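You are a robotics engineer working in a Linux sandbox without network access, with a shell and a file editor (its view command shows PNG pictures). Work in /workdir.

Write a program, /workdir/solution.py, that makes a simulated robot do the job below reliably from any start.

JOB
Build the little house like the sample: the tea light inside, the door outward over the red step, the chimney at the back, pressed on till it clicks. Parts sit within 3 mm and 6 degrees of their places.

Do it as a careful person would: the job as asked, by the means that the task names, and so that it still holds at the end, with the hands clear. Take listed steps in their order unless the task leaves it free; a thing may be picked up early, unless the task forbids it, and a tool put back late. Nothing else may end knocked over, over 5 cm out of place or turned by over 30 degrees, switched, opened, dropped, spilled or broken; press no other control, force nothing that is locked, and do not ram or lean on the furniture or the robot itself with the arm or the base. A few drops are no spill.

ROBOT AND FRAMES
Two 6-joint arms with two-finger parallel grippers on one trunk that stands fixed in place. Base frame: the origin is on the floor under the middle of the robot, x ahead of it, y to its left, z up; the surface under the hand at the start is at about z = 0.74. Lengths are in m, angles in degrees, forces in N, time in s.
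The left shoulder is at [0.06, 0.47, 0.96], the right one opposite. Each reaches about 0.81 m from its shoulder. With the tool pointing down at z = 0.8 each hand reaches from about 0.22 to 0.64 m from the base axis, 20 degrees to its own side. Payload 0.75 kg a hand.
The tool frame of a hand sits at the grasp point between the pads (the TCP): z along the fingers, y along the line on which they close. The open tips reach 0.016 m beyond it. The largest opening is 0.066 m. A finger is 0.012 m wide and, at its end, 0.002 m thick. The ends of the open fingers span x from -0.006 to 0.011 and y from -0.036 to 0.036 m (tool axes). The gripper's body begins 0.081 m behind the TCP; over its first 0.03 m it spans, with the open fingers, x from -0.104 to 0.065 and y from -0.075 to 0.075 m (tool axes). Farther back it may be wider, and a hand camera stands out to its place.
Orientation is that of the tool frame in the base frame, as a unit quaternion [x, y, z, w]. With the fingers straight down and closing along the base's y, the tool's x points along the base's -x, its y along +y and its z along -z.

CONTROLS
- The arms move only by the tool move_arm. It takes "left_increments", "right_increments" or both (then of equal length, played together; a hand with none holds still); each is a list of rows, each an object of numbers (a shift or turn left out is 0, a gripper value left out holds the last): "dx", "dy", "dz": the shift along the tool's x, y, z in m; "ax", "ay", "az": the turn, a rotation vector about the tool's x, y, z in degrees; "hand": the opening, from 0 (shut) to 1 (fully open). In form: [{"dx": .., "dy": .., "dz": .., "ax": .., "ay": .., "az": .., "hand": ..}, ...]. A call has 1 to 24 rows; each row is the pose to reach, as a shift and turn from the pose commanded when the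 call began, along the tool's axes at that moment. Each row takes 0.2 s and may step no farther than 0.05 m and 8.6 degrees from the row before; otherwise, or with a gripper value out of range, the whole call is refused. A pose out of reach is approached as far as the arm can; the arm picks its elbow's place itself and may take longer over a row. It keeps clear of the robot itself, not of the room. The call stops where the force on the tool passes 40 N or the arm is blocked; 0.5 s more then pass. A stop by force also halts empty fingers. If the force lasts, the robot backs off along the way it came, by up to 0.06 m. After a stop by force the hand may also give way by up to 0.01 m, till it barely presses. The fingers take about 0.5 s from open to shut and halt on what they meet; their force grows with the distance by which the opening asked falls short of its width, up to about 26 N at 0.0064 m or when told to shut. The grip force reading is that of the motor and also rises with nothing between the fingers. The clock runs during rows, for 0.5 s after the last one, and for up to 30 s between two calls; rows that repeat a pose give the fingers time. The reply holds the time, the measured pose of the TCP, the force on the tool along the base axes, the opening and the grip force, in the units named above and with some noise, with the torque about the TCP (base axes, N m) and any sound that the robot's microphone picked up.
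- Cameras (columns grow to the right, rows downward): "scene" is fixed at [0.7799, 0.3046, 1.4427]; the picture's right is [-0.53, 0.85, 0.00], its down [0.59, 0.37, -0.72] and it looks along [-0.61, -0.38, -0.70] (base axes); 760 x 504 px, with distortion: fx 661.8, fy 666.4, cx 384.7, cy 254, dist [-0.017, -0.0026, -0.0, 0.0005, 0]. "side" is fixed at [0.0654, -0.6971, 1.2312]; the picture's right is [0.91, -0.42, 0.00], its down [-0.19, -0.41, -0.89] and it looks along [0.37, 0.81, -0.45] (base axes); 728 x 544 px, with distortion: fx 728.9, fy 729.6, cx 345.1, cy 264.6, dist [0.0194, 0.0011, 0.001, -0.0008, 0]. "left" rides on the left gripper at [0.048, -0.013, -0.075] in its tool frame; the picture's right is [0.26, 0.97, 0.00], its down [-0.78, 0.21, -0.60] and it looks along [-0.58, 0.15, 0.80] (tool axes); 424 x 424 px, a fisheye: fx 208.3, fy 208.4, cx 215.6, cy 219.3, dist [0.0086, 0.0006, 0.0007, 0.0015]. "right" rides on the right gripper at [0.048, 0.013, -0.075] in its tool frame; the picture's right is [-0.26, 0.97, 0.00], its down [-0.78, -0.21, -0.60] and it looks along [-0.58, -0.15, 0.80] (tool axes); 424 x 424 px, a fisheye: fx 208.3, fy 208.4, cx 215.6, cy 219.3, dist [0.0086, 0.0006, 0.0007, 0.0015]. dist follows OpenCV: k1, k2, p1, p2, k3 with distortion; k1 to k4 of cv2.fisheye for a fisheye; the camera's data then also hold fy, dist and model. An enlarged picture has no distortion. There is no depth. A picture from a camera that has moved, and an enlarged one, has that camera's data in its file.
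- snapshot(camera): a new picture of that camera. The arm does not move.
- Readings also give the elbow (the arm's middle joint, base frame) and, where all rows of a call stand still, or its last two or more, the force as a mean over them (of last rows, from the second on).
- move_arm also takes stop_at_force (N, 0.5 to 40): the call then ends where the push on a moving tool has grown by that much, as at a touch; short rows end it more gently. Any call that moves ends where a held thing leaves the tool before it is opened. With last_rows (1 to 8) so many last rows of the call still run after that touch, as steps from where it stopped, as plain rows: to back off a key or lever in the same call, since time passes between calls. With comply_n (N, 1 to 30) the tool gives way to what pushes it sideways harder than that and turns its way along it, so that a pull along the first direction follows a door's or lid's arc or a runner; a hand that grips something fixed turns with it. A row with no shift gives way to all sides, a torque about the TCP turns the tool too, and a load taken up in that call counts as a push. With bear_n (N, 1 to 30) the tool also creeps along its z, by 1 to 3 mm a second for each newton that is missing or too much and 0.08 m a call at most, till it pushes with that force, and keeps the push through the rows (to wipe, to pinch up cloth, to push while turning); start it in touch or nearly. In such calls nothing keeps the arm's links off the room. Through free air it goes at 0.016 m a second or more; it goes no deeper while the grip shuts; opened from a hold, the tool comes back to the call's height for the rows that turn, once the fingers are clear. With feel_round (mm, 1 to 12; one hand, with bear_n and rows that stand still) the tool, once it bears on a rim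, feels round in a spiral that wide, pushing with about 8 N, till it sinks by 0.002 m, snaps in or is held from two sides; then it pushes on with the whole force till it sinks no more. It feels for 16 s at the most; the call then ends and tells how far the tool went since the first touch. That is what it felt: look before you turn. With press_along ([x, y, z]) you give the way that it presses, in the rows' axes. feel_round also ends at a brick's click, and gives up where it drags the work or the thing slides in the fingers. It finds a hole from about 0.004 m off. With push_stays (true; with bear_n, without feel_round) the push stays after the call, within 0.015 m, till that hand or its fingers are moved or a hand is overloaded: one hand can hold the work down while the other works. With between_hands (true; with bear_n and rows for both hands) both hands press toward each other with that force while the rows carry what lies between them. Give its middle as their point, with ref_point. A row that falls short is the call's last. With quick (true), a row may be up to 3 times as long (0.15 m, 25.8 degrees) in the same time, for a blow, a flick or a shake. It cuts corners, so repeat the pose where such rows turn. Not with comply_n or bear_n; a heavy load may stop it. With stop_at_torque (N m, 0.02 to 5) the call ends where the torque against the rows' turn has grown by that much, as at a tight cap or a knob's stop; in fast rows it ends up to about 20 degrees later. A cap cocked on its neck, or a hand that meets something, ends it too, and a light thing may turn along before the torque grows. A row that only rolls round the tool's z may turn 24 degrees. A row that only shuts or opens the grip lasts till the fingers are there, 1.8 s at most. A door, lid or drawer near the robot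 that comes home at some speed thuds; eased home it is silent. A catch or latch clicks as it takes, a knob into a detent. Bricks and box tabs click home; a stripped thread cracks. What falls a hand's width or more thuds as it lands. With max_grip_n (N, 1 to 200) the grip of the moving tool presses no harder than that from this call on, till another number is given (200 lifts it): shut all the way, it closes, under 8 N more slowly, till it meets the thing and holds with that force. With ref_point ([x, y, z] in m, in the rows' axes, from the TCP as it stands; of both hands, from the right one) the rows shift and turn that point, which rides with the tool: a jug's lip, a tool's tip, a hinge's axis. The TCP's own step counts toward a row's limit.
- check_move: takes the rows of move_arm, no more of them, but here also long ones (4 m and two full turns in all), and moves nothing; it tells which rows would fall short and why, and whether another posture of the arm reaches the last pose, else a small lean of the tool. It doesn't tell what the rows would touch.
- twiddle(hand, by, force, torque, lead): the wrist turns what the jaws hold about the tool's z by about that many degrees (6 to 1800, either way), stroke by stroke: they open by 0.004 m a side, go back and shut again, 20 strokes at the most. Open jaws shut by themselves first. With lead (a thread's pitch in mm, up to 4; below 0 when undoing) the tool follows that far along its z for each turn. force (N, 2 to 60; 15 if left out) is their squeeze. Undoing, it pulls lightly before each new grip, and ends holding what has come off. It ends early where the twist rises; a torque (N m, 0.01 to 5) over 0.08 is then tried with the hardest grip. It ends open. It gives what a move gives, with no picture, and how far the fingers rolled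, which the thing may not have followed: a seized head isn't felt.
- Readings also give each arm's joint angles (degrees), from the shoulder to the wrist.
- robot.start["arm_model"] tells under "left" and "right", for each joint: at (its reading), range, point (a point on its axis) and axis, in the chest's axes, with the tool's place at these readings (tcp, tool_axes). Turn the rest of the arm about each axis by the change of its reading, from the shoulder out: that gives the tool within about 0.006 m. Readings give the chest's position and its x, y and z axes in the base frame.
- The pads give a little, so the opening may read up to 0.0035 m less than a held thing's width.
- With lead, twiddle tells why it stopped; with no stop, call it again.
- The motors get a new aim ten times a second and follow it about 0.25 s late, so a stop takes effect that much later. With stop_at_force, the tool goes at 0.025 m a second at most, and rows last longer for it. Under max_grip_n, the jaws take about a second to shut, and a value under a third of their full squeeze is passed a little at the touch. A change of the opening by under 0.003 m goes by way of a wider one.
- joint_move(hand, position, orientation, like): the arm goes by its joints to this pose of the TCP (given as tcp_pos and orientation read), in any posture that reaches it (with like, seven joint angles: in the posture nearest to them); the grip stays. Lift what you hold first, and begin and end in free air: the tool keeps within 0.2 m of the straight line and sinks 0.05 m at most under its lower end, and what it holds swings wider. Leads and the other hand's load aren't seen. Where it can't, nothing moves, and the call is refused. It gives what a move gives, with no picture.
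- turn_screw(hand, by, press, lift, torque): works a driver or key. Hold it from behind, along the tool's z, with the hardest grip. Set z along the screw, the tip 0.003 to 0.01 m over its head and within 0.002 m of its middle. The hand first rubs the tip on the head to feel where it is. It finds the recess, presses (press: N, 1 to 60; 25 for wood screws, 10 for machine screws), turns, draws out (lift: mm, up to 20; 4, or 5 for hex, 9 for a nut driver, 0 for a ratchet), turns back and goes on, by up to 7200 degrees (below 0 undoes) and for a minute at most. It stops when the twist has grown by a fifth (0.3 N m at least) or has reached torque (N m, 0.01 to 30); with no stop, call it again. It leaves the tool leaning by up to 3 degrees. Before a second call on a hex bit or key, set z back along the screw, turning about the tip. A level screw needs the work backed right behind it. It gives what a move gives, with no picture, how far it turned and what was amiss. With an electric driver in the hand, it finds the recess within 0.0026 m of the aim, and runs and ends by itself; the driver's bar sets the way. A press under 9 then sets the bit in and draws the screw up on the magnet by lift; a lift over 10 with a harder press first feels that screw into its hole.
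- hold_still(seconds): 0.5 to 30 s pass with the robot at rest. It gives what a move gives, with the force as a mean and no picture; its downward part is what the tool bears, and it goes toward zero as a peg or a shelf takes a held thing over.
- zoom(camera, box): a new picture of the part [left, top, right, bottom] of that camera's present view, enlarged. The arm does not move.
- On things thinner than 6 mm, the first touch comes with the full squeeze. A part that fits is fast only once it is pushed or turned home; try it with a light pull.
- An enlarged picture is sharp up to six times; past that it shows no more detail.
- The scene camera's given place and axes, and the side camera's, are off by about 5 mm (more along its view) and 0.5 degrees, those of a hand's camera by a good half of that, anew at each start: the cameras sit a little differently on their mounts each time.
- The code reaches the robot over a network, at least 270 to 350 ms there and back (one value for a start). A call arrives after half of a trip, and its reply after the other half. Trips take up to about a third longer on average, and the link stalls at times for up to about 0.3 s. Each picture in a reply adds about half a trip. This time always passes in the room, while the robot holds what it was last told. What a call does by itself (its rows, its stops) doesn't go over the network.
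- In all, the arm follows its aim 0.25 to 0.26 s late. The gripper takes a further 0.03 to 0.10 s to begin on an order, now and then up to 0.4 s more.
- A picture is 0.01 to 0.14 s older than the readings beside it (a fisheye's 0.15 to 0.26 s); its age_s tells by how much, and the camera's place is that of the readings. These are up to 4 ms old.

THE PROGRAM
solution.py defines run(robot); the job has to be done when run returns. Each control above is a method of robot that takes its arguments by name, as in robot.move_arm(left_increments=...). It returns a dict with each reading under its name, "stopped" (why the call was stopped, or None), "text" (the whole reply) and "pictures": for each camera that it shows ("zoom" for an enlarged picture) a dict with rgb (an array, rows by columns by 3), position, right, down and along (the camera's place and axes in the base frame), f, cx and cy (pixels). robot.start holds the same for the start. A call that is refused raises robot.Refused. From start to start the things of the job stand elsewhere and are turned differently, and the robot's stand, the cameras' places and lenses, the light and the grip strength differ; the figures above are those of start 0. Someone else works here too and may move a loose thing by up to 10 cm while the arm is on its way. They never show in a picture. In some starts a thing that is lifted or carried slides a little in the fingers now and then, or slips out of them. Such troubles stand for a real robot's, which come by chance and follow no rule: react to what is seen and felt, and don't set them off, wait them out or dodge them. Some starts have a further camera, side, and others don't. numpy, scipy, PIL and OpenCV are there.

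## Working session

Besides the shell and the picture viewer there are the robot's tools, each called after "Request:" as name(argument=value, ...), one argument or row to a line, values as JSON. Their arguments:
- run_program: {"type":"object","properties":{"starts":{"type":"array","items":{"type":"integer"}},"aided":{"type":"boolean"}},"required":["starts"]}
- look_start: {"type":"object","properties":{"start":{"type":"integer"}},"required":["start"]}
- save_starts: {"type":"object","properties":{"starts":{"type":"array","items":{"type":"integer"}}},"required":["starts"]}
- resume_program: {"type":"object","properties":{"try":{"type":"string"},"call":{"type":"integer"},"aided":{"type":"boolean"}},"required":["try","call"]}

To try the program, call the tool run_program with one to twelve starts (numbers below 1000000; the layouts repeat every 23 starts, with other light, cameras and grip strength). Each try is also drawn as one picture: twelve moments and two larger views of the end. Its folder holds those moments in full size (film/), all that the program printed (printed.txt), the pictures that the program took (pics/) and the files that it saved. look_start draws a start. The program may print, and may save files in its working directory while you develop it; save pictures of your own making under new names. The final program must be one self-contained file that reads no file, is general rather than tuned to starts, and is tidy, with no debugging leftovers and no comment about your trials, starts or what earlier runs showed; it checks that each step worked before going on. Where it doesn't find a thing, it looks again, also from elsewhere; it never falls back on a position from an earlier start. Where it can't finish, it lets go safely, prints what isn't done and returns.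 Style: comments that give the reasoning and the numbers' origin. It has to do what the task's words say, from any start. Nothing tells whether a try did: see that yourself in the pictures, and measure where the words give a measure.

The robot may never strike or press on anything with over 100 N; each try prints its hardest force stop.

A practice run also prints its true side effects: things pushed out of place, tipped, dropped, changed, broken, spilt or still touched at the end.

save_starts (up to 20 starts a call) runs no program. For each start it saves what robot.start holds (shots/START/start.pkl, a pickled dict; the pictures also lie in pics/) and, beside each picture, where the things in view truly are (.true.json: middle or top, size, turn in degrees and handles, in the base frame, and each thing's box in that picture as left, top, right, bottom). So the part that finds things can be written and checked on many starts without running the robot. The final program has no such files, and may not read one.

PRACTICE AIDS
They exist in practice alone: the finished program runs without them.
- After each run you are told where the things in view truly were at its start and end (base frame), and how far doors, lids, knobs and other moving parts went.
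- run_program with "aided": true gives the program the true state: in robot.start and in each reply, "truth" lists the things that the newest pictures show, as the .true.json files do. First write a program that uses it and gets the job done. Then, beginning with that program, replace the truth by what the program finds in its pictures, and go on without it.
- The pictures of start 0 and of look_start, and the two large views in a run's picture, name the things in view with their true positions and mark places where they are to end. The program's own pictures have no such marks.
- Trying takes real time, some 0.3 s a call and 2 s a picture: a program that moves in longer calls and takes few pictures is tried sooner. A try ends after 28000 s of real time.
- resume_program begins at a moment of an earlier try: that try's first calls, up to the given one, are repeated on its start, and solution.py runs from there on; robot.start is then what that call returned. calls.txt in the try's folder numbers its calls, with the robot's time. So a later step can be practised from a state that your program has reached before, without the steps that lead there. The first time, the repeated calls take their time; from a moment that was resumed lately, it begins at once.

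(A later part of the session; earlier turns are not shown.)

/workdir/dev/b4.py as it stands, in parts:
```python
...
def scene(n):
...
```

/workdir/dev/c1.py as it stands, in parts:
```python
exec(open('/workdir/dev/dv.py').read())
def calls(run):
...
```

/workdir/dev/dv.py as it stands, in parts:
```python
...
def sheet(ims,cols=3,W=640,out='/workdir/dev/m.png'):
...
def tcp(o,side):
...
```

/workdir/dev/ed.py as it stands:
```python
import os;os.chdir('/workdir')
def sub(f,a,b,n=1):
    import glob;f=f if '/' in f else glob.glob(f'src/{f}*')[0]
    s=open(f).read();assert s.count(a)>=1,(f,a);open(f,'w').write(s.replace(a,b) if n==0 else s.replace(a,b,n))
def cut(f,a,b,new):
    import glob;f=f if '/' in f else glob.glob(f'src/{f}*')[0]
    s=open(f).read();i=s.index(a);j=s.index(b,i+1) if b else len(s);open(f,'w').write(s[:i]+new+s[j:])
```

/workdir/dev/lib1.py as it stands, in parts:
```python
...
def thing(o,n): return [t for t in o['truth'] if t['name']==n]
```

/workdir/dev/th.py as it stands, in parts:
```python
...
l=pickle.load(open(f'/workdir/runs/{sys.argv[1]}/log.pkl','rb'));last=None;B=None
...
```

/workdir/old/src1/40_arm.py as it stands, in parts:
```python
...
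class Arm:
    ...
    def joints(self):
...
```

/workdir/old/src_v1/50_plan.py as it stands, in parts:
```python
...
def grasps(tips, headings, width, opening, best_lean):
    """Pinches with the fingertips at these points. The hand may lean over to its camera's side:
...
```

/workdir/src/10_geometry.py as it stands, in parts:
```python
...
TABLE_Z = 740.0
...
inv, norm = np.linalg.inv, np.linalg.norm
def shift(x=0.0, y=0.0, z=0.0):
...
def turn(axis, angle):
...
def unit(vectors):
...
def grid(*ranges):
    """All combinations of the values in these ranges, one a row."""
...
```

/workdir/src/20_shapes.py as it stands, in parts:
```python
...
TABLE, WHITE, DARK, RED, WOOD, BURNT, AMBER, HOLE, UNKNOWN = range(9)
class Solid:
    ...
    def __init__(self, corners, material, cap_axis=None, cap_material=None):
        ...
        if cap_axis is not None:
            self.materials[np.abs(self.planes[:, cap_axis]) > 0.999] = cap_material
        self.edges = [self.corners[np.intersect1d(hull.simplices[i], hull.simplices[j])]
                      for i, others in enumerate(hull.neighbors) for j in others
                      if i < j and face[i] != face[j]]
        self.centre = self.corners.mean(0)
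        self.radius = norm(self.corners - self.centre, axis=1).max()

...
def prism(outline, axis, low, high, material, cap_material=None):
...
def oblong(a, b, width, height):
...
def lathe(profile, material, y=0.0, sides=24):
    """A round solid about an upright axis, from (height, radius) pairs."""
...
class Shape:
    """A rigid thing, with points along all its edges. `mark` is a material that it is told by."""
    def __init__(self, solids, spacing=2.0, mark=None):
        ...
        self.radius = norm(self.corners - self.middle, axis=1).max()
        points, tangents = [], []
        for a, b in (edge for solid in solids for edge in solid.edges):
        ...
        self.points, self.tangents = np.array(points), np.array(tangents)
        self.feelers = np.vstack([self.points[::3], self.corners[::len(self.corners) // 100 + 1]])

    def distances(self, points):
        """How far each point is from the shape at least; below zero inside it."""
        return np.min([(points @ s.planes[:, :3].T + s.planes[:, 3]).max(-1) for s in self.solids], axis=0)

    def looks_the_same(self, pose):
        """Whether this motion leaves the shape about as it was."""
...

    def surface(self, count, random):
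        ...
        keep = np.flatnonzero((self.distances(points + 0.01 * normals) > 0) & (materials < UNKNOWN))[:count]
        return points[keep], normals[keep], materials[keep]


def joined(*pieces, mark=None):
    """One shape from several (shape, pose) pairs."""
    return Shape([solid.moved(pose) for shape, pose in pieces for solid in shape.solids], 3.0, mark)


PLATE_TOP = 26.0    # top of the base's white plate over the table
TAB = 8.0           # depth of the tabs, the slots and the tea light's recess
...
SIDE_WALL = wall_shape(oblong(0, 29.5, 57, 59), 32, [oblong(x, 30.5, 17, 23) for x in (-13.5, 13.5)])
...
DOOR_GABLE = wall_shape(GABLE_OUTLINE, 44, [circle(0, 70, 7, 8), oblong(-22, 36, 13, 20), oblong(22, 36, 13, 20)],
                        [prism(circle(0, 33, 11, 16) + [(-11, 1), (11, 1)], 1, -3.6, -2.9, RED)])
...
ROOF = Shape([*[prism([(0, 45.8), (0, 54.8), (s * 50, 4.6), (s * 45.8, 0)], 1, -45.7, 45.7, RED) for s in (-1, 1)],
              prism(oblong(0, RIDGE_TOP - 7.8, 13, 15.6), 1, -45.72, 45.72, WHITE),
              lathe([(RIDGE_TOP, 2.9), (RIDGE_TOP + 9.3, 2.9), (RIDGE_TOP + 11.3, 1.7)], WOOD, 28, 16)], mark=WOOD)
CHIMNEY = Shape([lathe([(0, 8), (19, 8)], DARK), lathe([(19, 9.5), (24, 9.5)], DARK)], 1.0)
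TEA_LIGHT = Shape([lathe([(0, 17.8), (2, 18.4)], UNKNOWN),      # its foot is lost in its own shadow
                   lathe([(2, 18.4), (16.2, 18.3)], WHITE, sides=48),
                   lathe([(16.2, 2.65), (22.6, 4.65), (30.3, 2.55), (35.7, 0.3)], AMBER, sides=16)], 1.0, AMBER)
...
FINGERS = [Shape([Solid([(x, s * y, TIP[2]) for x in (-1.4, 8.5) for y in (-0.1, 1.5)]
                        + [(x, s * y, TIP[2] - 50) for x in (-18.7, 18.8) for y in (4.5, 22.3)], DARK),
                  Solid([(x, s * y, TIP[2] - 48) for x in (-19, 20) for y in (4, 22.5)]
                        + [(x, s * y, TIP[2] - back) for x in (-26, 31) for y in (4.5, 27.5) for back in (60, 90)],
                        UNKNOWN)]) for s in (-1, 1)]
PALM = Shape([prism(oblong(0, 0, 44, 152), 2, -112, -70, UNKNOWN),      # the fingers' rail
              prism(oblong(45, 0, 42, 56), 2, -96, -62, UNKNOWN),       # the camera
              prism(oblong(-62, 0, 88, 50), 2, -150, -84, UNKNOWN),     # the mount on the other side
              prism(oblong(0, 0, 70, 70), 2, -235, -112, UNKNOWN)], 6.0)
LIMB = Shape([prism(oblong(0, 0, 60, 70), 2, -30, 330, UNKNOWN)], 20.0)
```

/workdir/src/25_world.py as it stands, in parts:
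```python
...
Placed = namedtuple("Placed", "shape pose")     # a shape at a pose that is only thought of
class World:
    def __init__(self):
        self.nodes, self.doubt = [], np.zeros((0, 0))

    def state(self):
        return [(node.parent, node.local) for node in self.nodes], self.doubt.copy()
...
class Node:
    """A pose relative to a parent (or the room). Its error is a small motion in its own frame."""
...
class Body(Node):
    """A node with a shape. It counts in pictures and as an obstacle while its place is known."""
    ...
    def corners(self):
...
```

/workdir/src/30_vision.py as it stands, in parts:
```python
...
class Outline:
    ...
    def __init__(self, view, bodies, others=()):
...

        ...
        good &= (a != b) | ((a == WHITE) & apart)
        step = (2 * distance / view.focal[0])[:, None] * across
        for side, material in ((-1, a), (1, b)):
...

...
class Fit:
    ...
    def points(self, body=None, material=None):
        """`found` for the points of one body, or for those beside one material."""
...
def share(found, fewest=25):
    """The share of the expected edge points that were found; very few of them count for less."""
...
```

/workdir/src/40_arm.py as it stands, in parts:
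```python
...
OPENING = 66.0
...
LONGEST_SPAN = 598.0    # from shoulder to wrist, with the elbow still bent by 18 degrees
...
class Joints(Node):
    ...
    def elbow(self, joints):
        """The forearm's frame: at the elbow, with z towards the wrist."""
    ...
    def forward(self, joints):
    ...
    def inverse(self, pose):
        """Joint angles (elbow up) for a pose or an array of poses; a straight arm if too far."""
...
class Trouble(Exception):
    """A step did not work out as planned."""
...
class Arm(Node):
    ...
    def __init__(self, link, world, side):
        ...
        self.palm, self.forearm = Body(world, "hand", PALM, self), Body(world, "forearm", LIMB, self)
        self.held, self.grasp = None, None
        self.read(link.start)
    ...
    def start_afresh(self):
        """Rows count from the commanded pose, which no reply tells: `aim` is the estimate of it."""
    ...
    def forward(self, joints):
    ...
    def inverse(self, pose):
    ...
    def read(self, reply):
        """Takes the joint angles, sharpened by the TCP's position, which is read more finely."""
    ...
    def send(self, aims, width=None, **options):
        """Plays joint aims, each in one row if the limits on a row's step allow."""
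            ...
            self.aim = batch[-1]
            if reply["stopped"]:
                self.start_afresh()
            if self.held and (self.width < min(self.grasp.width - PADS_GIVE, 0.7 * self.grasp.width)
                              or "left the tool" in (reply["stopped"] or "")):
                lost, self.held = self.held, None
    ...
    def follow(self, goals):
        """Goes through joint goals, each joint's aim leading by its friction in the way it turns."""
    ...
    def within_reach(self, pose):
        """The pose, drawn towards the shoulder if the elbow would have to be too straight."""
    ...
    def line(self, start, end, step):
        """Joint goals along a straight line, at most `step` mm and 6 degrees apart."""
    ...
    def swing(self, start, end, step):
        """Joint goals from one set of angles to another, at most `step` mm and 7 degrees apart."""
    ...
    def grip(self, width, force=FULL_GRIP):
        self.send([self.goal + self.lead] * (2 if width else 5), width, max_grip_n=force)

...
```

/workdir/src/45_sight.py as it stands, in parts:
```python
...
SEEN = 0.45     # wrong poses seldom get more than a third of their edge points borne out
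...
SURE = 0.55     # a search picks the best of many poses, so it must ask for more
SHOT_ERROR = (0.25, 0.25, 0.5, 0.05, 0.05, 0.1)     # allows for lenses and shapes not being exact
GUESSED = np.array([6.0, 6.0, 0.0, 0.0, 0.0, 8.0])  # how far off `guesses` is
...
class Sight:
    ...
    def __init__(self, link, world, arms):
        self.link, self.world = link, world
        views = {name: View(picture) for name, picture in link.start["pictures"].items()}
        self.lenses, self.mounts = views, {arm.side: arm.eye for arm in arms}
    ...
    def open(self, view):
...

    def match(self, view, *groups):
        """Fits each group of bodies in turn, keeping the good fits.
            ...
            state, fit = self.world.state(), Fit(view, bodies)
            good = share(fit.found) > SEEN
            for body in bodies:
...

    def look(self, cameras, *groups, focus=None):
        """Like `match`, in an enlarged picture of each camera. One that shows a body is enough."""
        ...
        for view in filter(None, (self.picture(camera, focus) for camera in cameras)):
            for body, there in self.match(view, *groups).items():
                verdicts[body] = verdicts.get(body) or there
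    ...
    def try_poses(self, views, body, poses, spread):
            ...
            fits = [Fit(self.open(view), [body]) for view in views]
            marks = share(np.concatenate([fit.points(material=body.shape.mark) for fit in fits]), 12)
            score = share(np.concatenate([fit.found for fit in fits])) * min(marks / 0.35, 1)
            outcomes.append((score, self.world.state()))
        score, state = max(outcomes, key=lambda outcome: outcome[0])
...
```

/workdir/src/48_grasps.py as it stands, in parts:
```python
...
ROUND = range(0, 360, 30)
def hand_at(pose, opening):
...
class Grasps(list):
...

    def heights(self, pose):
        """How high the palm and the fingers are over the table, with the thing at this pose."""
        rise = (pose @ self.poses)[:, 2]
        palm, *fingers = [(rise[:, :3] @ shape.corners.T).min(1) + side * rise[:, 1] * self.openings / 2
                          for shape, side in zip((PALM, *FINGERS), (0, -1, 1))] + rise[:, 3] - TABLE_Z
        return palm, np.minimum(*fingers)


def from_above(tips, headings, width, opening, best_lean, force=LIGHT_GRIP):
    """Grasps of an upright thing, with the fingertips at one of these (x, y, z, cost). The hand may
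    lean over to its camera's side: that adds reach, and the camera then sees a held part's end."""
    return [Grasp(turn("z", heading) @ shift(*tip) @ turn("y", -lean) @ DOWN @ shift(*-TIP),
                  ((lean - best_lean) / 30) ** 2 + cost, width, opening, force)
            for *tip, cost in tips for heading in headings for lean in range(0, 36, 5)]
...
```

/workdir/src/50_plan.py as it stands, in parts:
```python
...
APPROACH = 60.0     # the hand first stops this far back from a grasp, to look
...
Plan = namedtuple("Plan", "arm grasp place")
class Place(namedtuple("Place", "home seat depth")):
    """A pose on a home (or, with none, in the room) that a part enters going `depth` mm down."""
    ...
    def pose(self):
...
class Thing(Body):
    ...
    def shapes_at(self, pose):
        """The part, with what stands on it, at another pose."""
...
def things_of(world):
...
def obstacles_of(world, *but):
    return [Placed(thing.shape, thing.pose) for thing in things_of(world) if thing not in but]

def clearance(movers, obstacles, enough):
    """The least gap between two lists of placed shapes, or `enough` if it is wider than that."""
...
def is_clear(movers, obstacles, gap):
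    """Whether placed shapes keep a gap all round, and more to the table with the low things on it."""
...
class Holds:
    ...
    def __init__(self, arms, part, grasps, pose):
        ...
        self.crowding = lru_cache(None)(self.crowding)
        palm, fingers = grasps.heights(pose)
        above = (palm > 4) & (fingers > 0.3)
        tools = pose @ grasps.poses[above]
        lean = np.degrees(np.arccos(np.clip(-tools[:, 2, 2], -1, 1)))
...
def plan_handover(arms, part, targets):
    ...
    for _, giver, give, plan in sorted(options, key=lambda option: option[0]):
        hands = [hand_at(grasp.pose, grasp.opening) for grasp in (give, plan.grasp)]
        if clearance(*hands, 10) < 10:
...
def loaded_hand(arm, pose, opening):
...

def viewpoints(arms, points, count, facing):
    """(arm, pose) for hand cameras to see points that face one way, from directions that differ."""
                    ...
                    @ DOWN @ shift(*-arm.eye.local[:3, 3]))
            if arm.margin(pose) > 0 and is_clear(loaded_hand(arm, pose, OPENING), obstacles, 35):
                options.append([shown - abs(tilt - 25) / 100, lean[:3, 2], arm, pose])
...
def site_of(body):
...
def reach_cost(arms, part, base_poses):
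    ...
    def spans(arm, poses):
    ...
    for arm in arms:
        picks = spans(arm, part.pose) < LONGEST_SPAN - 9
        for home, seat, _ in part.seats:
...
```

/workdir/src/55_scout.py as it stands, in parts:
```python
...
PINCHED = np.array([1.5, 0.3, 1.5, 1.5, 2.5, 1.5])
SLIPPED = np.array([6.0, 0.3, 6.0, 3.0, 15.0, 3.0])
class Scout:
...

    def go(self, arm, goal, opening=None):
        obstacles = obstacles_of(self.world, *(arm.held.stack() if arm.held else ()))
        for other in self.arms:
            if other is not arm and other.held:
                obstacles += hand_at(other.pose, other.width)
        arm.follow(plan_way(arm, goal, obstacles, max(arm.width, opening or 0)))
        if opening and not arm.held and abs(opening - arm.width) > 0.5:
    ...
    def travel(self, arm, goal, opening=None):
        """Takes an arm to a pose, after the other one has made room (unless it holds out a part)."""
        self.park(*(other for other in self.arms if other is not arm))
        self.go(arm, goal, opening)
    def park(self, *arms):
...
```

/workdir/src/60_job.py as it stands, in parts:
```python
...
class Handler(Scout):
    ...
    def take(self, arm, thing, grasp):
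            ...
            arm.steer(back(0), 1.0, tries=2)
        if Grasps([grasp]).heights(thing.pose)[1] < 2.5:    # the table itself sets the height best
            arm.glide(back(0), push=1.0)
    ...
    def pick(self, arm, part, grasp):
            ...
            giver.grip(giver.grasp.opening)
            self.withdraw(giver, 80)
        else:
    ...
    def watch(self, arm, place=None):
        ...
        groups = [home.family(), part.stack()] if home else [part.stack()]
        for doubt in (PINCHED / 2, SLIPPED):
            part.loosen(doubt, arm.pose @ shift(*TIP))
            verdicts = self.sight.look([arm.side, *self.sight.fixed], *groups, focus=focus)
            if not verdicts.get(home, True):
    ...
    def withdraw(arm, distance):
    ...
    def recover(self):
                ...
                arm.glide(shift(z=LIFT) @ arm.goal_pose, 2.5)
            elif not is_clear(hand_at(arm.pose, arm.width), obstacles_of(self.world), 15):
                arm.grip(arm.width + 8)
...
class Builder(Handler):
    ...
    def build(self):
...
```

```bash
cd /workdir && for r in 8 9 12; do echo == $r; grep -n -E "INJECT|TROUBLE|likely|try .*\[[0-9]+, |=> .*TRUE|!!" runs/020_start$r/trace.txt | sed 's/  */ /g' | cut -d: -f2- | cut -c1-170 | head -24; done
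```

```text
== 8
 59 105 INJECT tea light 2 16 [281. -13. 803.]
 61 108 TROUBLE the tea light slipped out of the fingers
 77 141 likely [281. -15. 759.] tilt 5 2s [64, 65, 69, 72, 77]
 91 174 likely [281. -11. 759.] tilt 3 2s [78, 79, 83, 86, 91]
 91 174 try scene tea light 0.95 [ 281. -10. 741. -0. 0. -100.] [0.95 0.95 0.94 0.19 0.19 0.22] [78, 79, 83, 86, 91]
 91 174 => tea light [280.7 -10.5 758.9] tilt 0 yaw -93 TRUE [285. -7. 758.] tilt 0 yaw -63.0
 91 174 => tea light [280.7 -10.5 758.9] tilt 0 yaw -93 TRUE [285. -7. 758.] tilt 0 yaw -63.0
 244 526 INJECT door gable 14 41 [396. 135. 905.]
 246 529 TROUBLE the door gable slipped out of the fingers
 262 560 likely [568. 143. 745.] tilt 87 2s [249, 250, 254, 257, 262]
 275 590 likely [568. 144. 745.] tilt 88 2s [263, 264, 268, 271, 275]
 275 590 try scene door gable 0.00 [ 578. 100. 744. 13. -118. -124.] [0.91 0.42 0.2 0.2 0.23 0.12] [263, 264, 268, 271, 275]
 288 621 likely [568. 145. 744.] tilt 89 2s [276, 277, 281, 284, 288]
 301 651 likely [568. 143. 745.] tilt 88 3s [289, 290, 294, 297, 301]
 301 651 try scene door gable 0.00 [ 579. 100. 744. 13. -118. -124.] [0.91 0.42 0.44 0.26 0.19 0.24] [289, 290, 294, 297, 301]
 301 651 TROUBLE the door gable is not to be found
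 315 683 likely [568. 143. 745.] tilt 88 2s [304, 305, 308, 311, 315]
 328 713 likely [569. 144. 745.] tilt 88 3s [316, 317, 321, 324, 328]
 328 713 try scene door gable 0.00 [ 579. 100. 744. 13. -118. -124.] [0.91 0.41 0.36 0.42 0.19 0.36] [316, 317, 321, 324, 328]
 341 745 likely [568. 144. 745.] tilt 88 2s [329, 330, 334, 337, 341]
 354 775 likely [569. 144. 746.] tilt 87 2s [342, 343, 347, 350, 354]
 354 775 try scene door gable 0.00 [ 579. 101. 744. 13. -118. -124.] [0.91 0.91 0.42 0.43 0.26 0.27] [342, 343, 347, 350, 354]
 354 775 TROUBLE the door gable is not to be found
 368 807 likely [569. 144. 746.] tilt 87 2s [357, 358, 361, 364, 368]
== 9
 60 105 INJECT tea light 8 17 [483. -62. 815.]
 62 109 TROUBLE the tea light slipped out of the fingers
 78 138 likely [586. -41. 758.] tilt 115 2s [65, 66, 70, 73, 78]
 91 167 likely [585. -25. 858.] tilt 77 3s [79, 80, 84, 87, 91]
 91 167 try scene tea light 0.10 [ 578. -32. 858. -92. -41. -115.] [0.07 0.06 0.09 0.08 0.07 0.13] [79, 80, 84, 87, 91]
 104 198 likely [840. 242. 758.] tilt 95 2s [92, 93, 97, 100, 104]
 106 198 likely [860. 211. 802.] tilt 17 1s [105, 106]
 106 198 try scene tea light 0.03 [857. 210. 788. -7. 35. -20.] [0.08 0.07 0.1 0.05 0.09 0.05] [105, 106]
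 106 198 TROUBLE the tea light is not to be found
 120 230 likely [586. -46. 760.] tilt 120 2s [109, 110, 113, 116, 120]
 133 259 likely [600. -3. 872.] tilt 84 2s [121, 122, 126, 129, 133]
 133 259 try scene tea light 0.06 [ 594. -12. 885. -166. 25. 9.] [0.09 0.04 0.06 0.08 0.1 0.07] [121, 122, 126, 129, 133]
 146 290 likely [843. 245. 759.] tilt 89 3s [134, 135, 139, 142, 146]
 148 290 likely [858. 206. 790.] tilt 32 1s [147, 148]
 148 290 try scene tea light 0.05 [847. 209. 774. -14. 16. 106.] [0.04 0.08 0.04 0.05 0.1 0.04] [147, 148]
 148 290 TROUBLE the tea light is not to be found
 162 322 likely [594. -43. 761.] tilt 127 3s [151, 152, 155, 158, 162]
 175 352 likely [594. -7. 866.] tilt 166 3s [163, 164, 168, 171, 175]
 175 352 try scene tea light 0.03 [589. -35. 862. -62. -45. -42.] [0.05 0.06 0.02 0.05 0.02 0.08] [163, 164, 168, 171, 175]
 188 383 likely [843. 244. 759.] tilt 87 3s [176, 177, 181, 184, 188]
 190 383 likely [859. 208. 793.] tilt 31 1s [189, 190]
 190 383 try scene tea light 0.02 [ 851. 210. 776. 9. 4. -159.] [0.05 0.07 0.03 0.04 0.08 0.03] [189, 190]
 190 383 TROUBLE the tea light is not to be found
 204 415 likely [588. -49. 759.] tilt 107 2s [193, 194, 197, 200, 204]
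== 12
 121 243 INJECT side wall 21 32 [413. 0. 845.]
 123 247 TROUBLE the side wall slipped out of the fingers
 139 278 likely [479. 45. 743.] tilt 90 2s [126, 127, 131, 134, 139]
 152 308 likely [475. 45. 743.] tilt 90 3s [140, 141, 145, 148, 152]
 152 308 try scene side wall 0.94 [469. 20. 743. 14. 120. 120.] [0.94 0.71 0.56 0.43 0.54 0.56] [140, 141, 145, 148, 152]
 152 308 => side wall [475.2 44.6 743.1] tilt 90 yaw 166 TRUE [478. 44. 743.] tilt 90 yaw -14.0
 152 308 => side wall [475.2 44.6 743.1] tilt 90 yaw 166 TRUE [478. 44. 743.] tilt 90 yaw -14.0
 245 542 !! move_arm {'stopped': 'stopped in row 13 (left hand): the held thing left the tool; the commanded pose is now the measured one'}
 245 546 TROUBLE the side wall slipped out of the fingers
 263 580 likely [369. 337. 820.] tilt 96 2s [250, 251, 255, 258, 263]
 275 602 likely [322. 393. 769.] tilt 97 2s [264, 265, 269, 272, 275]
 275 602 try scene side wall 0.01 [296. 395. 774. 94. 59. 69.] [0.07 0.02 0.04 0.03 0.02 0.02] [264, 265, 269, 272, 275]
 286 621 likely [793. 220. 768.] tilt 70 2s [276, 277, 280, 283, 286]
 293 633 likely [797. 215. 755.] tilt 88 1s [287, 290, 293]
 293 633 try scene side wall 0.38 [796. 188. 755. -18. 114. 115.] [0.38 0.14 0.34 0.08 0.1 0.22] [287, 290, 293]
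 293 633 TROUBLE the side wall is not to be found
 306 655 likely [343. 342. 793.] tilt 72 2s [296, 297, 300, 303, 306]
 317 674 likely [319. 403. 764.] tilt 104 2s [307, 308, 311, 314, 317]
 317 674 try scene side wall 0.00 [295. 402. 763. 81. 57. 72.] [0.01 0.04 0.03 0.01 0.01 0.01] [307, 308, 311, 314, 317]
 328 694 likely [792. 220. 769.] tilt 68 3s [318, 319, 322, 325, 328]
 335 706 likely [802. 212. 751.] tilt 90 1s [329, 332, 335]
 335 706 try scene side wall 0.43 [800. 186. 751. -18. 114. 114.] [0.43 0.14 0.34 0.08 0.1 0.05] [329, 332, 335]
 335 706 TROUBLE the side wall is not to be found
 348 728 likely [361. 339. 799.] tilt 86 2s [338, 339, 342, 345, 348]
```

```bash
cd /workdir && cat > dev/pics.py <<'E'
# usage: pics.py COLS W RUN:call,call ... : raw pictures of a run in dev/m.png
exec(open('/workdir/dev/dv.py').read())
ims=[]
for a in sys.argv[3:]:
    r,cs=a.split(':');l=pickle.load(open(f'/workdir/runs/{r}/log.pkl','rb'))
    for c in cs.split(','):
        im=np.array(list(l[int(c)][2]['pictures'].values())[0]['rgb']).copy();cv2.putText(im,c,(5,25),0,.9,(255,0,255),2);ims.append(im)
sheet(ims,int(sys.argv[1]),int(sys.argv[2]))
E
python3 dev/pics.py 4 420 020_start9:65,70,73,78 020_start12:250,251,255,258; python3 dev/th.py 020_start12 side 240 | head; python3 dev/th.py 020_start9 tea 58 | head -5
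```

```text
240 side wall -38.6 220.8 z42 t0 y47 | side wall 35.2 0.3 z52 t0 y-89
244 side wall -38.0 220.0 z42 t3 y48 | side wall 35.2 0.3 z52 t0 y-89
245 side wall -39.4 220.2 z42 t1 y48 | side wall 35.2 0.3 z52 t0 y-89
246 side wall -40.0 221.0 z42 t0 y48 | side wall 35.2 0.3 z52 t0 y-89
58 battery t 147.0 -3.6 z32 t1 y79
59 battery t 146.9 -4.6 z32 t1 y79
60 battery t 73.8 -11.3 z74 t3 y109
61 battery t 110.9 -6.9 z13 t133 y84
```

View /workdir/dev/m.png

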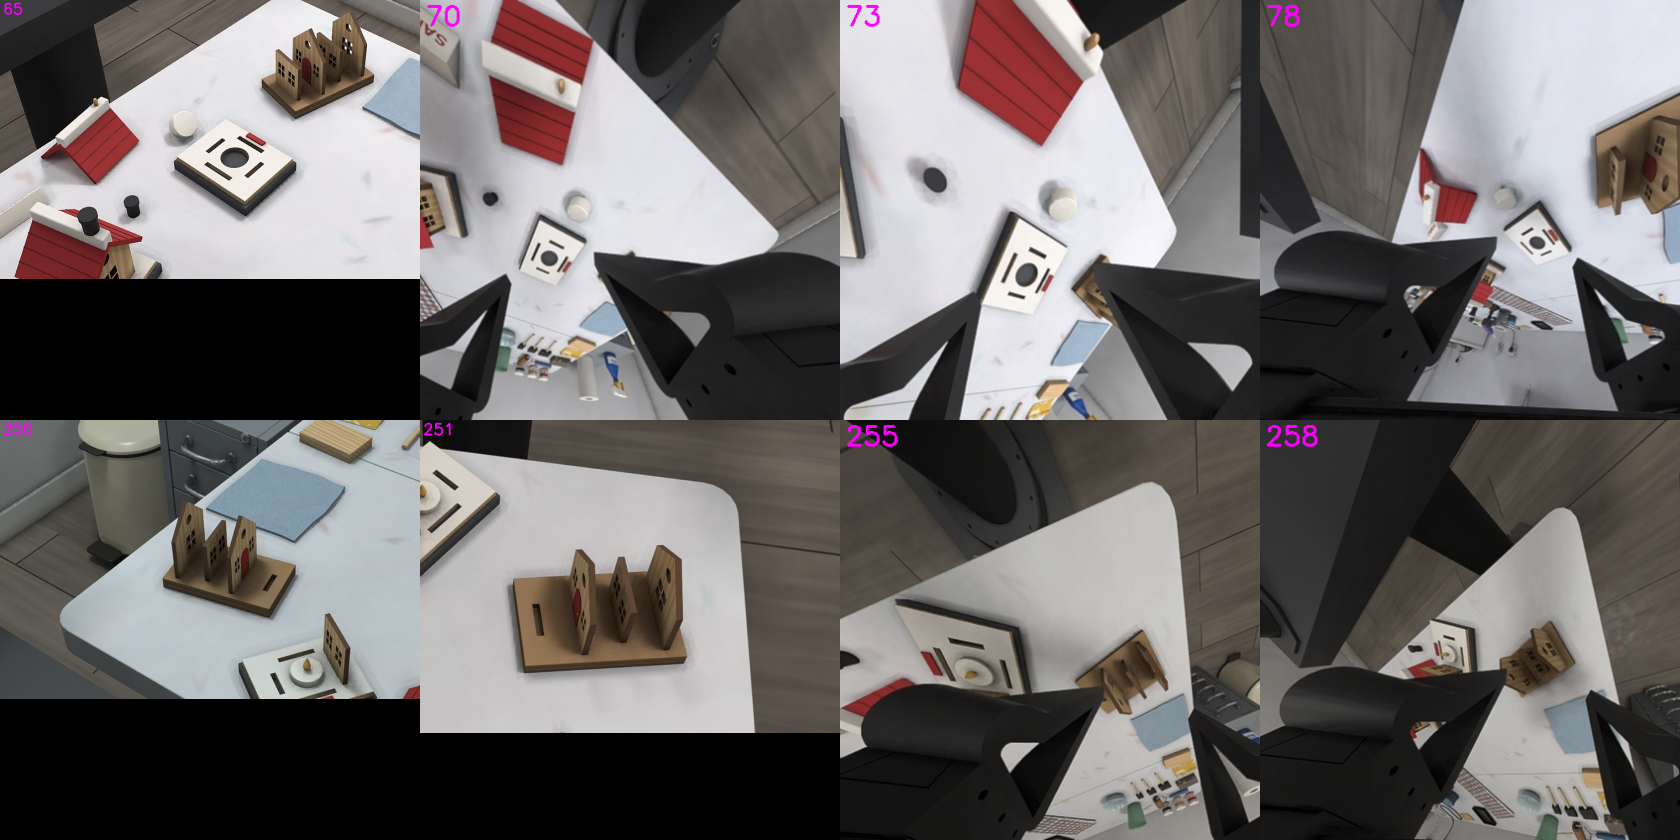

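```bash
cd /workdir && cat > /tmp/a.py <<'E'
exec(open('/workdir/dev/dv.py').read())
l=pickle.load(open('/workdir/runs/020_start3/log.pkl','rb'))
for t in l[316][2]['truth']:
    if 'side' in t['name'] or 'tea' in t['name']: print(t)
print(l[316][2]['pictures']['zoom']['rgb'].shape,l[321][2]['pictures']['zoom']['rgb'].shape)
# plate test
ims=[]
for run,a,b in (('020_start9',7,63),('020_start8',7,247),('020_start12',7,124)):
    l=pickle.load(open(f'/workdir/runs/{run}/log.pkl','rb'))
    S=[(i,o['pictures']['scene']['rgb'].astype('f')) for i,(n,k,o) in enumerate(l) if n=='snapshot' and k['camera']=='scene']
    print([i for i,_ in S][:12])
    B=[p for i,p in S if i>=b][0];A=[p for i,p in S if i<b][-1]
    d=np.log(cv2.GaussianBlur(B,None,1)+10)-np.log(cv2.GaussianBlur(A,None,1)+10);print(np.median(d,(0,1)),np.median(abs(d-np.median(d,(0,1))),(0,1)))
    ims.append(np.clip(128+d*800,0,255).astype('u1'))
sheet(ims,3,560)
E
python3 /tmp/a.py
```

```text
{'name': 'battery tea light', 'centre': [0.434, 0.008, 0.776], 'size': [0.037, 0.037, 0.036], 'yaw': 77.0, 'tilt': 0, 'foot_top_z': [0.758, 0.794]}
{'name': 'side wall', 'centre': [0.409, 0.203, 0.782], 'size': [0.057, 0.006, 0.067], 'yaw': 10.0, 'tilt': 0, 'foot_top_z': [0.748, 0.815]}
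{'name': 'side wall', 'centre': [0.444, 0.107, 0.757], 'size': [0.057, 0.006, 0.067], 'yaw': 31.0, 'tilt': 69, 'foot_top_z': [0.737, 0.776]}
(505, 760, 3) (424, 424, 3)
[7, 23, 43, 63, 107, 149, 191]
[-0. -0. -0.] [0. 0. 0.]
[7, 23, 43, 62, 127, 149, 190, 228, 247, 302, 355, 408]
[0. 0. 0.] [0. 0. 0.]
[7, 22, 42, 81, 100, 124, 232, 248, 294, 336, 378]
[-0. -0. -0.] [0.01 0.01 0.01]
```

View /workdir/dev/m.png

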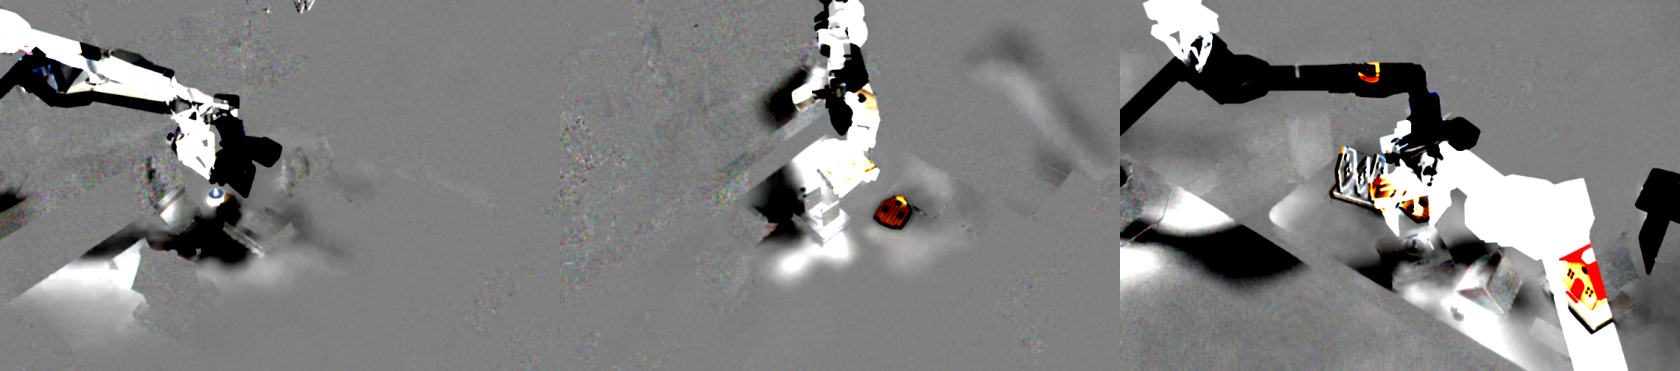

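```bash
cd /workdir && cp -r src old/src_v2 && cat > /tmp/e.py <<'E'
exec(open('/workdir/dev/ed.py').read())
# ---- shapes
cut('20','        self.edges = [self.corners','        self.centre = self.corners.mean','''        pairs = np.array([(i, j) for i, others in enumerate(hull.neighbors) for j in others
                          if i < j and face[i] != face[j]])
        self.edges = [self.corners[np.intersect1d(*hull.simplices[pair])] for pair in pairs]
        self.edge_faces = self.faces[pairs]
''')
cut('20','        points, tangents = [], []','        self.feelers','''        marks = []
        for solid in solids:
            for (a, b), faces in zip(solid.edges, solid.edge_faces):
                count = max(1, int(norm(b - a) / spacing))
                normals = solid.planes[faces, :3] * (solid.materials[faces, None] < UNKNOWN)
                marks += [(a + (b - a) * (i + 0.5) / count, unit(b - a), normals) for i in range(count)]
        self.points, self.tangents, self.normals = map(np.array, zip(*marks))
''')
sub('20','''        return points[keep], normals[keep], materials[keep]
''','''        return points[keep], normals[keep], materials[keep]

    def rims(self, count, random):
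        """Points spread along the sharp outer edges: (points, tangents, the two faces' normals)."""
        a, b = self.normals.transpose(1, 0, 2)
        outer = np.minimum(*self.distances(self.points + [0.3 * a - 0.1 * b, 0.3 * b - 0.1 * a])) > 0.05
        keep = random.permutation(np.flatnonzero(outer & ((a * b).sum(1) < 0.5)))[:count]
        return self.points[keep], self.tangents[keep], self.normals[keep]
''')
sub('20','''TEA_LIGHT = Shape([lathe([(0, 17.8), (2, 18.4)], UNKNOWN),      # its foot is lost in its own shadow
                   lathe([(2, 18.4), (16.2, 18.3)], WHITE, sides=48),''','''TEA_LIGHT = Shape([lathe([(0, 17.8), (2, 18.4), (16.2, 18.3)], WHITE, sides=48),''')
sub('20','''UNKNOWN)], 20.0)
''','''UNKNOWN)], 20.0)
TRUNK = Shape([prism(oblong(-30, 0, 480, 1300), 2, 765, 833, UNKNOWN)], 20.0)     # in the room's frame
''')
sub('30','''        step = (2 * distance''','''        good &= (np.maximum(a, b) > WHITE) | (points[:, 2] > TABLE_Z + 3)    # else lost in its own shadow
        step = (2 * distance''')
sub('25','''        self.nodes, self.doubt = [], np.zeros((0, 0))
''','''        self.nodes, self.doubt = [], np.zeros((0, 0))
        self.trunk = Body(self, "trunk", TRUNK, Node(self))
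''')
# ---- arm
sub('40','''            if reply["stopped"]:
                self.start_afresh()
''','''            stopped = reply["stopped"] or "fell short" * ("out of reach" in reply["text"])
            if stopped:
                self.start_afresh()
''')
sub('40','''in (reply["stopped"] or "")):''','''in stopped):''')
sub('40','''            if reply["stopped"]:
                raise Trouble(f"the {self.side} arm {reply['stopped']}")''','''            if stopped:
                raise Trouble(f"the {self.side} arm {stopped}")''')
sub('40','''        self.held, self.grasp = None, None''','''        self.held, self.grasp, self.pinching = None, None, False''')
sub('40','''        self.send([self.goal + self.lead] * (2''','''        self.pinching = not width
        self.send([self.goal + self.lead] * (2''')
sub('60','''            elif not is_clear(hand_at''','''            elif arm.pinching or not is_clear(hand_at''')
# ---- plan
sub('50','''for thing in things_of(world) if thing not in but]''','''for thing in (*things_of(world), world.trunk) if thing not in but]''')
cut('50','''        hands = [hand_at(grasp.pose''','def viewpoints','''        pair = (giver, give), plan[:2]
        if any(clearance(*[hand_at(grasp.pose @ shift(z=-back), grasp.opening) for (_, grasp), back in zip(pair, backs)],
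                         10) < 10 for backs in ((0, 0), (40, 0), (0, 40))):
            continue
        margin = np.min([arm.margin(meetings @ grasp.pose @ shift(z=-back))
                         for arm, grasp in pair for back in (0, APPROACH)], axis=0)
        # The taker's camera should look down, to see the part against the table.
        costs = np.maximum(20 - margin, 0) / 10 + ways[:, 0] / 200 + 3 * (meetings @ plan.grasp.pose)[:, 2, 2]
        for meeting in meetings[margin > 3][np.argsort(costs[margin > 3])[:100]]:
            near, far = ([arm_at(arm, meeting @ grasp.pose @ shift(z=-back), grasp.opening) for arm, grasp in pair]
                         for back in (0, APPROACH))
            if is_clear(sum(near + far, part.shapes_at(meeting)), obstacles, 25) and clearance(*near, 9) >= 9:
                return Plan(giver, give, Place(None, meeting, 0)), plan
    return None


def arm_at(arm, pose, opening):
    """The shapes of an arm's hand, forearm and load."""
    load = arm.held.shapes_at(pose @ arm.held.local) if arm.held else []
    return [*hand_at(pose, opening), Placed(LIMB, arm.joints.elbow(arm.inverse(pose))), *load]


def plan_way(arm, goal, obstacles, opening):
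    """Joint goals that go straight up, over and straight down: the lowest such way that is clear.

    Where something is overhead at one end, such as the other hand, the way there leads aside."""
    def shapes(joints):
        return arm_at(arm, arm.forward(joints), opening)

    def comes_no_nearer(leg, end):
        least = clearance(arm_at(arm, end, opening), obstacles, 8) - 3
        return all(clearance(shapes(joints), obstacles, 8) > least for joints in leg)

    start, ends = arm.goal_pose, []
    for distance, azimuth in grid((50, 100, 150), ROUND):
        aside = shift(*distance * turn("z", azimuth)[:3, 0])
        ends += [(aside @ start, goal)] * int(arm.margin(aside @ start) > 0)
        ends += [(start, aside @ goal)] * int(arm.margin(aside @ goal) > 0)
    for first, last in [(start, goal), *ends]:
        out = [] if first is start else arm.line(start, first, 15.0)
        back = [] if last is goal else arm.line(last, goal, 15.0)
        for height in np.arange(min(start[2, 3], goal[2, 3]), TABLE_Z + 400, 20):
            high_first, high_last = (shift(z=max(height - pose[2, 3], 0)) @ pose for pose in (first, last))
            up, down = out + arm.line(first, high_first, 15.0), arm.line(high_last, last, 15.0) + back
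            over = arm.swing(up[-1], arm.inverse(arm.within_reach(high_last)), 22.0 if arm.held else 32.0)
            if all(is_clear(shapes(joints), obstacles, 20) for joints in [up[-1], *over]):
                if comes_no_nearer(up, start) and comes_no_nearer(down, goal):
                    return up + over + over[-1:] + down + down[-1:]
                break
    raise Trouble(f"the {arm.side} arm has no clear way")


''')
sub('50','loaded_hand(arm, pose, OPENING)','arm_at(arm, pose, OPENING)')
cut('55','''        for other in self.arms:
            if other is not arm and''','        arm.follow(plan_way','''        other = self.other(arm)
        obstacles += arm_at(other, other.pose, other.width)
''')
sub('55','''    def go(self''','''    def other(self, arm):
        return self.arms[arm is self.arms[0]]

    def go(self''')
sub('55','''self.park(*(other for other in self.arms if other is not arm))''','self.park(self.other(arm))')
sub('60','self.withdraw(giver, 80)','self.withdraw(giver, APPROACH)')
# ---- sight
sub('45','''    def match(self, view, *groups):''','''    def match(self, view, *groups, enough=SEEN):''')
sub('45','good = share(fit.found) > SEEN','good = share(fit.found) > (enough if bodies is groups[-1] else SEEN)')
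sub('45','''    def look(self, cameras, *groups, focus=None):''','''    def look(self, cameras, *groups, focus=None, enough=SEEN):''')
sub('45','self.match(view, *groups).items()','self.match(view, *groups, enough=enough).items()')
sub('60','''        for doubt in (PINCHED / 2, SLIPPED):''','''        for doubt, enough in ((PINCHED / 2, CLEARLY_SEEN), (SLIPPED, SEEN)):''')
sub('60','*groups, focus=focus)','*groups, focus=focus, enough=enough)')
sub('45','''SHOT_ERROR =''','''CLEARLY_SEEN = 0.65     # a part that has turned a little in the fingers may still get half
SHOT_ERROR =''')
cut('45','            marks = share(','            outcomes.append','''            marks = np.concatenate([fit.points(material=body.shape.mark) for fit in fits])
            # A pose that hides the mark is a little less sure than one that shows it rightly.
            marked = min((marks.sum() + 3) / (len(marks) + 10) / 0.35, 1)
            score = share(np.concatenate([fit.found for fit in fits])) * marked
''')
E
python3 /tmp/e.py; cat > /tmp/a.py <<'E'
exec(open('/workdir/dev/dv.py').read())
l=pickle.load(open('/workdir/runs/020_start3/log.pkl','rb'))
for i in (362,363,364):
    T=tcp(l[i][2],'left');print([round(clearance([Placed(Shape([s],6),T)],[Placed(TRUNK,np.eye(4))],100)) for s in PALM.solids])
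r=np.random.default_rng(0)
for s in (SIDE_WALL,DOOR_GABLE,ROOF,CHIMNEY,TEA_LIGHT): print(len(s.points),len(s.rims(9999,r)[0]))
E
python3 /tmp/a.py; python3 dev/b4.py 0 1 2 3 4 5 6 7 8 9 10 11 > /tmp/o1 & python3 dev/b4.py 12 13 14 15 16 17 18 19 20 21 22 > /tmp/o2; wait; cat /tmp/o1 /tmp/o2 | cut -c1-190
```

```text
[27, 68, -15, 19]
[27, 68, -31, 17]
[26, 69, -33, 19]
542 224
814 342
1016 574
768 144
1408 208
0 5s tea:r10 slide:r10[-30 100 -10] sid:l25 sid:l25 doo:l25 win:l10 roo:r20 chi:r35 
1 73s tea:r0 chi:r5 ->[ 270. -190.] lean5 slide:r0[-160   50   40] sid:l25 sid:l25 doo:l10 win:l15 roo:r0 chi:r25 
2 81s tea:r15 roo:r5 ->[ 400. -225.] lean5 chi:r0 ->[ 350. -135.] lean0 slide:r15[-200   90  -50] sid:l25 sid:l25 doo:l20 win:l15 roo:r5 chi:r15 
3 5s tea:l15 slide:r15[-50  40 -20] sid:l25 sid:l15 doo:l25 win:l10 roo:r15 chi:l5 
4 8s tea:r0 slide:r0[-50 150   0] sid:r15 sid:r15 doo:r10 win:l25 roo:r0 chi:r15 
5 5s tea:r5 slide:r10[-80  40 -10] sid:l25 sid:l15 doo:l20 win:l10 roo:r10 chi:l20 
6 3s tea:r0 sid:r15 sid:r25 doo:r10 win:r35 roo:r0 chi:r0 
7 5s tea:r15 slide:r20[-90  10 -10] sid:l25 sid:l15 doo:l10 win:l20 roo:r10 chi:l15 
8 1s tea:r10 sid:l15 sid:l20 doo:l15 win:l35 roo:r20 chi:r15 
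9 2s tea:r15 slide:r20[-170   80    0] sid:l25 sid:l25 doo:l10 win:l20 roo:r10 chi:r5 
10 3s tea:r15 slide:r15[-200   60  -30] sid:l25 sid:l25 doo:l25 win:l10 roo:r5 chi:r15 
11 3s tea:r15 slide:r0[-80  80  20] sid:r15 sid:l25 doo:l30 win:l20 roo:r0 chi:l20 
12 6s tea:r0 slide:r5[-80   0   0] sid:l25 sid:l25 doo:l10 win:l10 roo:r5 chi:r5 
13 4s tea:r15 slide:r15[-70  20 -30] sid:l30 sid:l15 doo:l15 win:l25 roo:r10 chi:l35 
14 4s tea:l5 slide:l10[-60 -10   0] sid:l25 sid:l25 doo:l10 win:l10 roo:r10 chi:r15 
15 4s tea:r0 slide:r0[-30  10   0] sid:r25 sid:l25 doo:l15 win:l20 roo:r0 chi:r0 
16 2s tea:r5 sid:r25 sid:l15 doo:l10 win:l25 roo:r15 chi:r20 
17 5s tea:r10 chi:r0 ->[ 360. -135.] lean0 slide:r10[-160  100  -70] sid:r30 sid:l25 doo:l20 win:l15 roo:r5 chi:r15 
18 2s tea:r0 sid:r15 sid:r25 doo:r10 win:r35 roo:r5 chi:r5 
19 7s tea:r5 slide:r5[-100   80  -10] sid:l25 sid:l15 doo:l10 win:l10 roo:r10 chi:l10 
20 2s tea:r15 slide:r20[-210   30    0] sid:r25 sid:l25 doo:l20 win:l35 roo:r0 chi:r0 
21 7s tea:r0 sid:r25 sid:r25 doo:r15 win:r30 roo:r5 chi:r10 
22 6s tea:r0 slide:r0[-70  10 -10] sid:r25 sid:l25 doo:r25 win:l25 roo:r5 chi:r0 
```

```bash
cd /workdir && cat > /tmp/e.py <<'E'
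exec(open('/workdir/dev/ed.py').read())
cut('48','    def heights(self','def from_above','''    def heights(self, pose):
        """How high the fingers are over the table, with the thing at this pose."""
        rise = (pose @ self.poses)[:, 2]
        return np.min([(rise[:, :3] @ shape.corners.T).min(1) + side * rise[:, 1] * self.openings / 2
                       for shape, side in zip(FINGERS, (-1, 1))], axis=0) + rise[:, 3] - TABLE_Z

    def possible(self, pose):
        """Which of them keep the hand off the table and the robot's trunk."""
        palms = (np.c_[PALM.corners, np.ones(len(PALM.corners))] @ (pose @ self.poses).transpose(0, 2, 1))[..., :3]
        return (np.minimum(palms[..., 2] - TABLE_Z, TRUNK.distances(palms)).min(1) > 4) & (self.heights(pose) > 0.3)


''')
sub('50','''        palm, fingers = grasps.heights(pose)
        above = (palm > 4) & (fingers > 0.3)
''','''        above = grasps.possible(pose)
''')
sub('50','''picks = spans(arm, part.pose) < LONGEST_SPAN - 9''','''picks = (spans(arm, part.pose) < LONGEST_SPAN - 9) & part.grasps.possible(part.pose)''')
sub('60','.heights(thing.pose)[1] < 2.5','.heights(thing.pose)[0] < 2.5')
E
python3 /tmp/e.py; python3 dev/b4.py 1 > /tmp/o1 & python3 dev/b4.py 2 > /tmp/o2; wait; cat /tmp/o1 /tmp/o2 | cut -c1-190; cat > /tmp/a.py <<'E'
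__name__='x';exec(open('/workdir/dev/b4.py').read())
for n in (1,2):
  B=scene(n);print([(t.name,site_of(t).round()) for t in (B.base,B.roof,B.chimney,B.light,B.holder)])
import cProfile;cProfile.run('B.build()',sort='cumtime')
E
python3 /tmp/a.py | head -24 | cut -c1-260
```

```text
1 39s tea:r0 chi:r5 ->[ 270. -190.] lean5 slide:r0[-160   50   40] sid:l25 sid:l25 doo:l10 win:l15 roo:r0 chi:r25 
2 78s tea:r15 roo:r5 ->[ 400. -225.] lean5 chi:r0 ->[ 350. -135.] lean0 slide:r15[-200   90  -50] sid:l25 sid:l25 doo:l20 win:l15 roo:r5 chi:r15 
[('base', array([ 433., -130., -144.])), ('roof', array([ 372., -276.,  -91.])), ('chimney', array([ 252., -126.,   35.])), ('tea light', array([310., -27., -67.])), ('holder', array([ 419.,   52., -107.]))]
[('base', array([ 573., -121.,   37.])), ('roof', array([ 423., -200.,  -96.])), ('chimney', array([415., -51.,  65.])), ('tea light', array([ 391., -101.,   87.])), ('holder', array([ 499.,  103., -108.]))]
         60898994 function calls (60771794 primitive calls) in 92.355 seconds

   Ordered by: cumulative time

   ncalls  tottime  percall  cumtime  percall filename:lineno(function)
        1    0.000    0.000   92.356   92.356 {built-in method builtins.exec}
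        1    0.000    0.000   92.356   92.356 <string>:1(<module>)
        1    0.000    0.000   92.356   92.356 60_job.py:297(build)
       11    0.000    0.000   92.356    8.396 60_job.py:269(step)
        4    0.000    0.000   90.772   22.693 60_job.py:222(move_base)
        3    0.006    0.002   90.179   30.060 50_plan.py:298(plan_site)
     1212    0.337    0.000   88.988    0.073 50_plan.py:118(plan_transfer)
      203    0.005    0.000   87.471    0.431 50_plan.py:331(all_in_reach)
    21445    0.201    0.000   83.934    0.004 50_plan.py:92(crowding)
    75369    3.458    0.000   83.091    0.001 50_plan.py:58(clearance)
   968064   17.833    0.000   58.615    0.000 20_shapes.py:71(distances)
  5193323   38.610    0.000   38.610    0.000 {method 'reduce' of 'numpy.ufunc' objects}
  3179516    1.049    0.000   36.143    0.000 {method 'max' of 'numpy.ndarray' objects}
  3184124    0.618    0.000   35.110    0.000 _methods.py:41(_amax)
  2912969    8.428    0.000    8.847    0.000 10_geometry.py:55(apply)
   990628    4.005    0.000    8.654    0.000 _linalg.py:557(inv)
     5274    0.331    0.000    4.662    0.001 50_plan.py:79(__init__)Traceback (most recent call last):
  File "/tmp/a.py", line 4, in <module>
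    import cProfile;cProfile.run('B.build()',sort='cumtime')
                    ~~~~~~~~~~~~^^^^^^^^^^^^^^^^^^^^^^^^^^^^
    return _pyprofile._Utils(Profile).run(statement, filename, sort)
           ~~~~~~~~~~~~~~~~~~~~~~~~~~~~~~^^^^^^^^^^^^^^^^^^^^^^^^^^^
    self._show(prof, filename, sort)
    ~~~~~~~~~~^^^^^^^^^^^^^^^^^^^^^^
    prof.print_stats(sort)
    ~~~~~~~~~~~~~~~~^^^^^^
    pstats.Stats(self).strip_dirs().sort_stats(*sort).print_stats()
    ~~~~~~~~~~~~~~~~~~~~~~~~~~~~~~~~~~~~~~~~~~~~~~~~~~~~~~~~~~~~~^^
    self.print_line(func)
    ~~~~~~~~~~~~~~~^^^^^^
    print(func_std_string(func), file=self.stream)
    ~~~~~^^^^^^^^^^^^^^^^^^^^^^^^^^^^^^^^^^^^^^^^^
BrokenPipeError: [Errno 32] Broken pipe
```

```bash
cd /workdir && cat > /tmp/e.py <<'E'
exec(open('/workdir/dev/ed.py').read())
cut('20','        return np.min([(points @ s.planes','    def looks_the_same','''        columns = np.c_[points.reshape(-1, 3), np.ones(points.size // 3)].T
        return np.min([(s.planes @ columns).max(0) for s in self.solids], axis=0).reshape(points.shape[:-1])

''')
E
python3 /tmp/e.py; cat > /tmp/a.py <<'E'
__name__='x';exec(open('/workdir/dev/b4.py').read())
pt=plan_transfer
from collections import Counter
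for n in (1,2):
  B=scene(n);C=[]
  def plan_transfer(arms,part,*a):
    r=pt(arms,part,*a)
    if r is None: C.append((part.name,site_of(B.base).round().tolist()))
    return r
  t0=time.time();B.build();print(time.time()-t0,Counter(c[0] for c in C),C[:40:4])
E
python3 /tmp/a.py
```

```text
25.83461093902588 Counter({'chimney': 142, 'door gable': 2}) [('door gable', [433.0, -130.0, -144.0]), ('chimney', [283.0, -100.0, -104.0]), ('chimney', [313.0, -100.0, -84.0]), ('chimney', [273.0, -100.0, -114.0]), ('chimney', [303.0, -100.0, -84.0]), ('chimney', [273.0, -110.0, -94.0]), ('chimney', [313.0, -110.0, -94.0]), ('chimney', [263.0, -90.0, -94.0]), ('chimney', [263.0, -100.0, -94.0]), ('chimney', [273.0, -120.0, -94.0])]
49.51479768753052 Counter({'chimney': 196, 'side wall': 3}) [('side wall', [573.0, -121.0, 37.0]), ('chimney', [373.0, -31.0, -3.0]), ('chimney', [373.0, -21.0, -3.0]), ('chimney', [383.0, -51.0, -13.0]), ('chimney', [393.0, -41.0, -13.0]), ('chimney', [383.0, -21.0, -23.0]), ('chimney', [403.0, -21.0, -13.0]), ('chimney', [383.0, -61.0, -13.0]), ('chimney', [393.0, -11.0, -23.0]), ('chimney', [403.0, -11.0, -23.0])]
```

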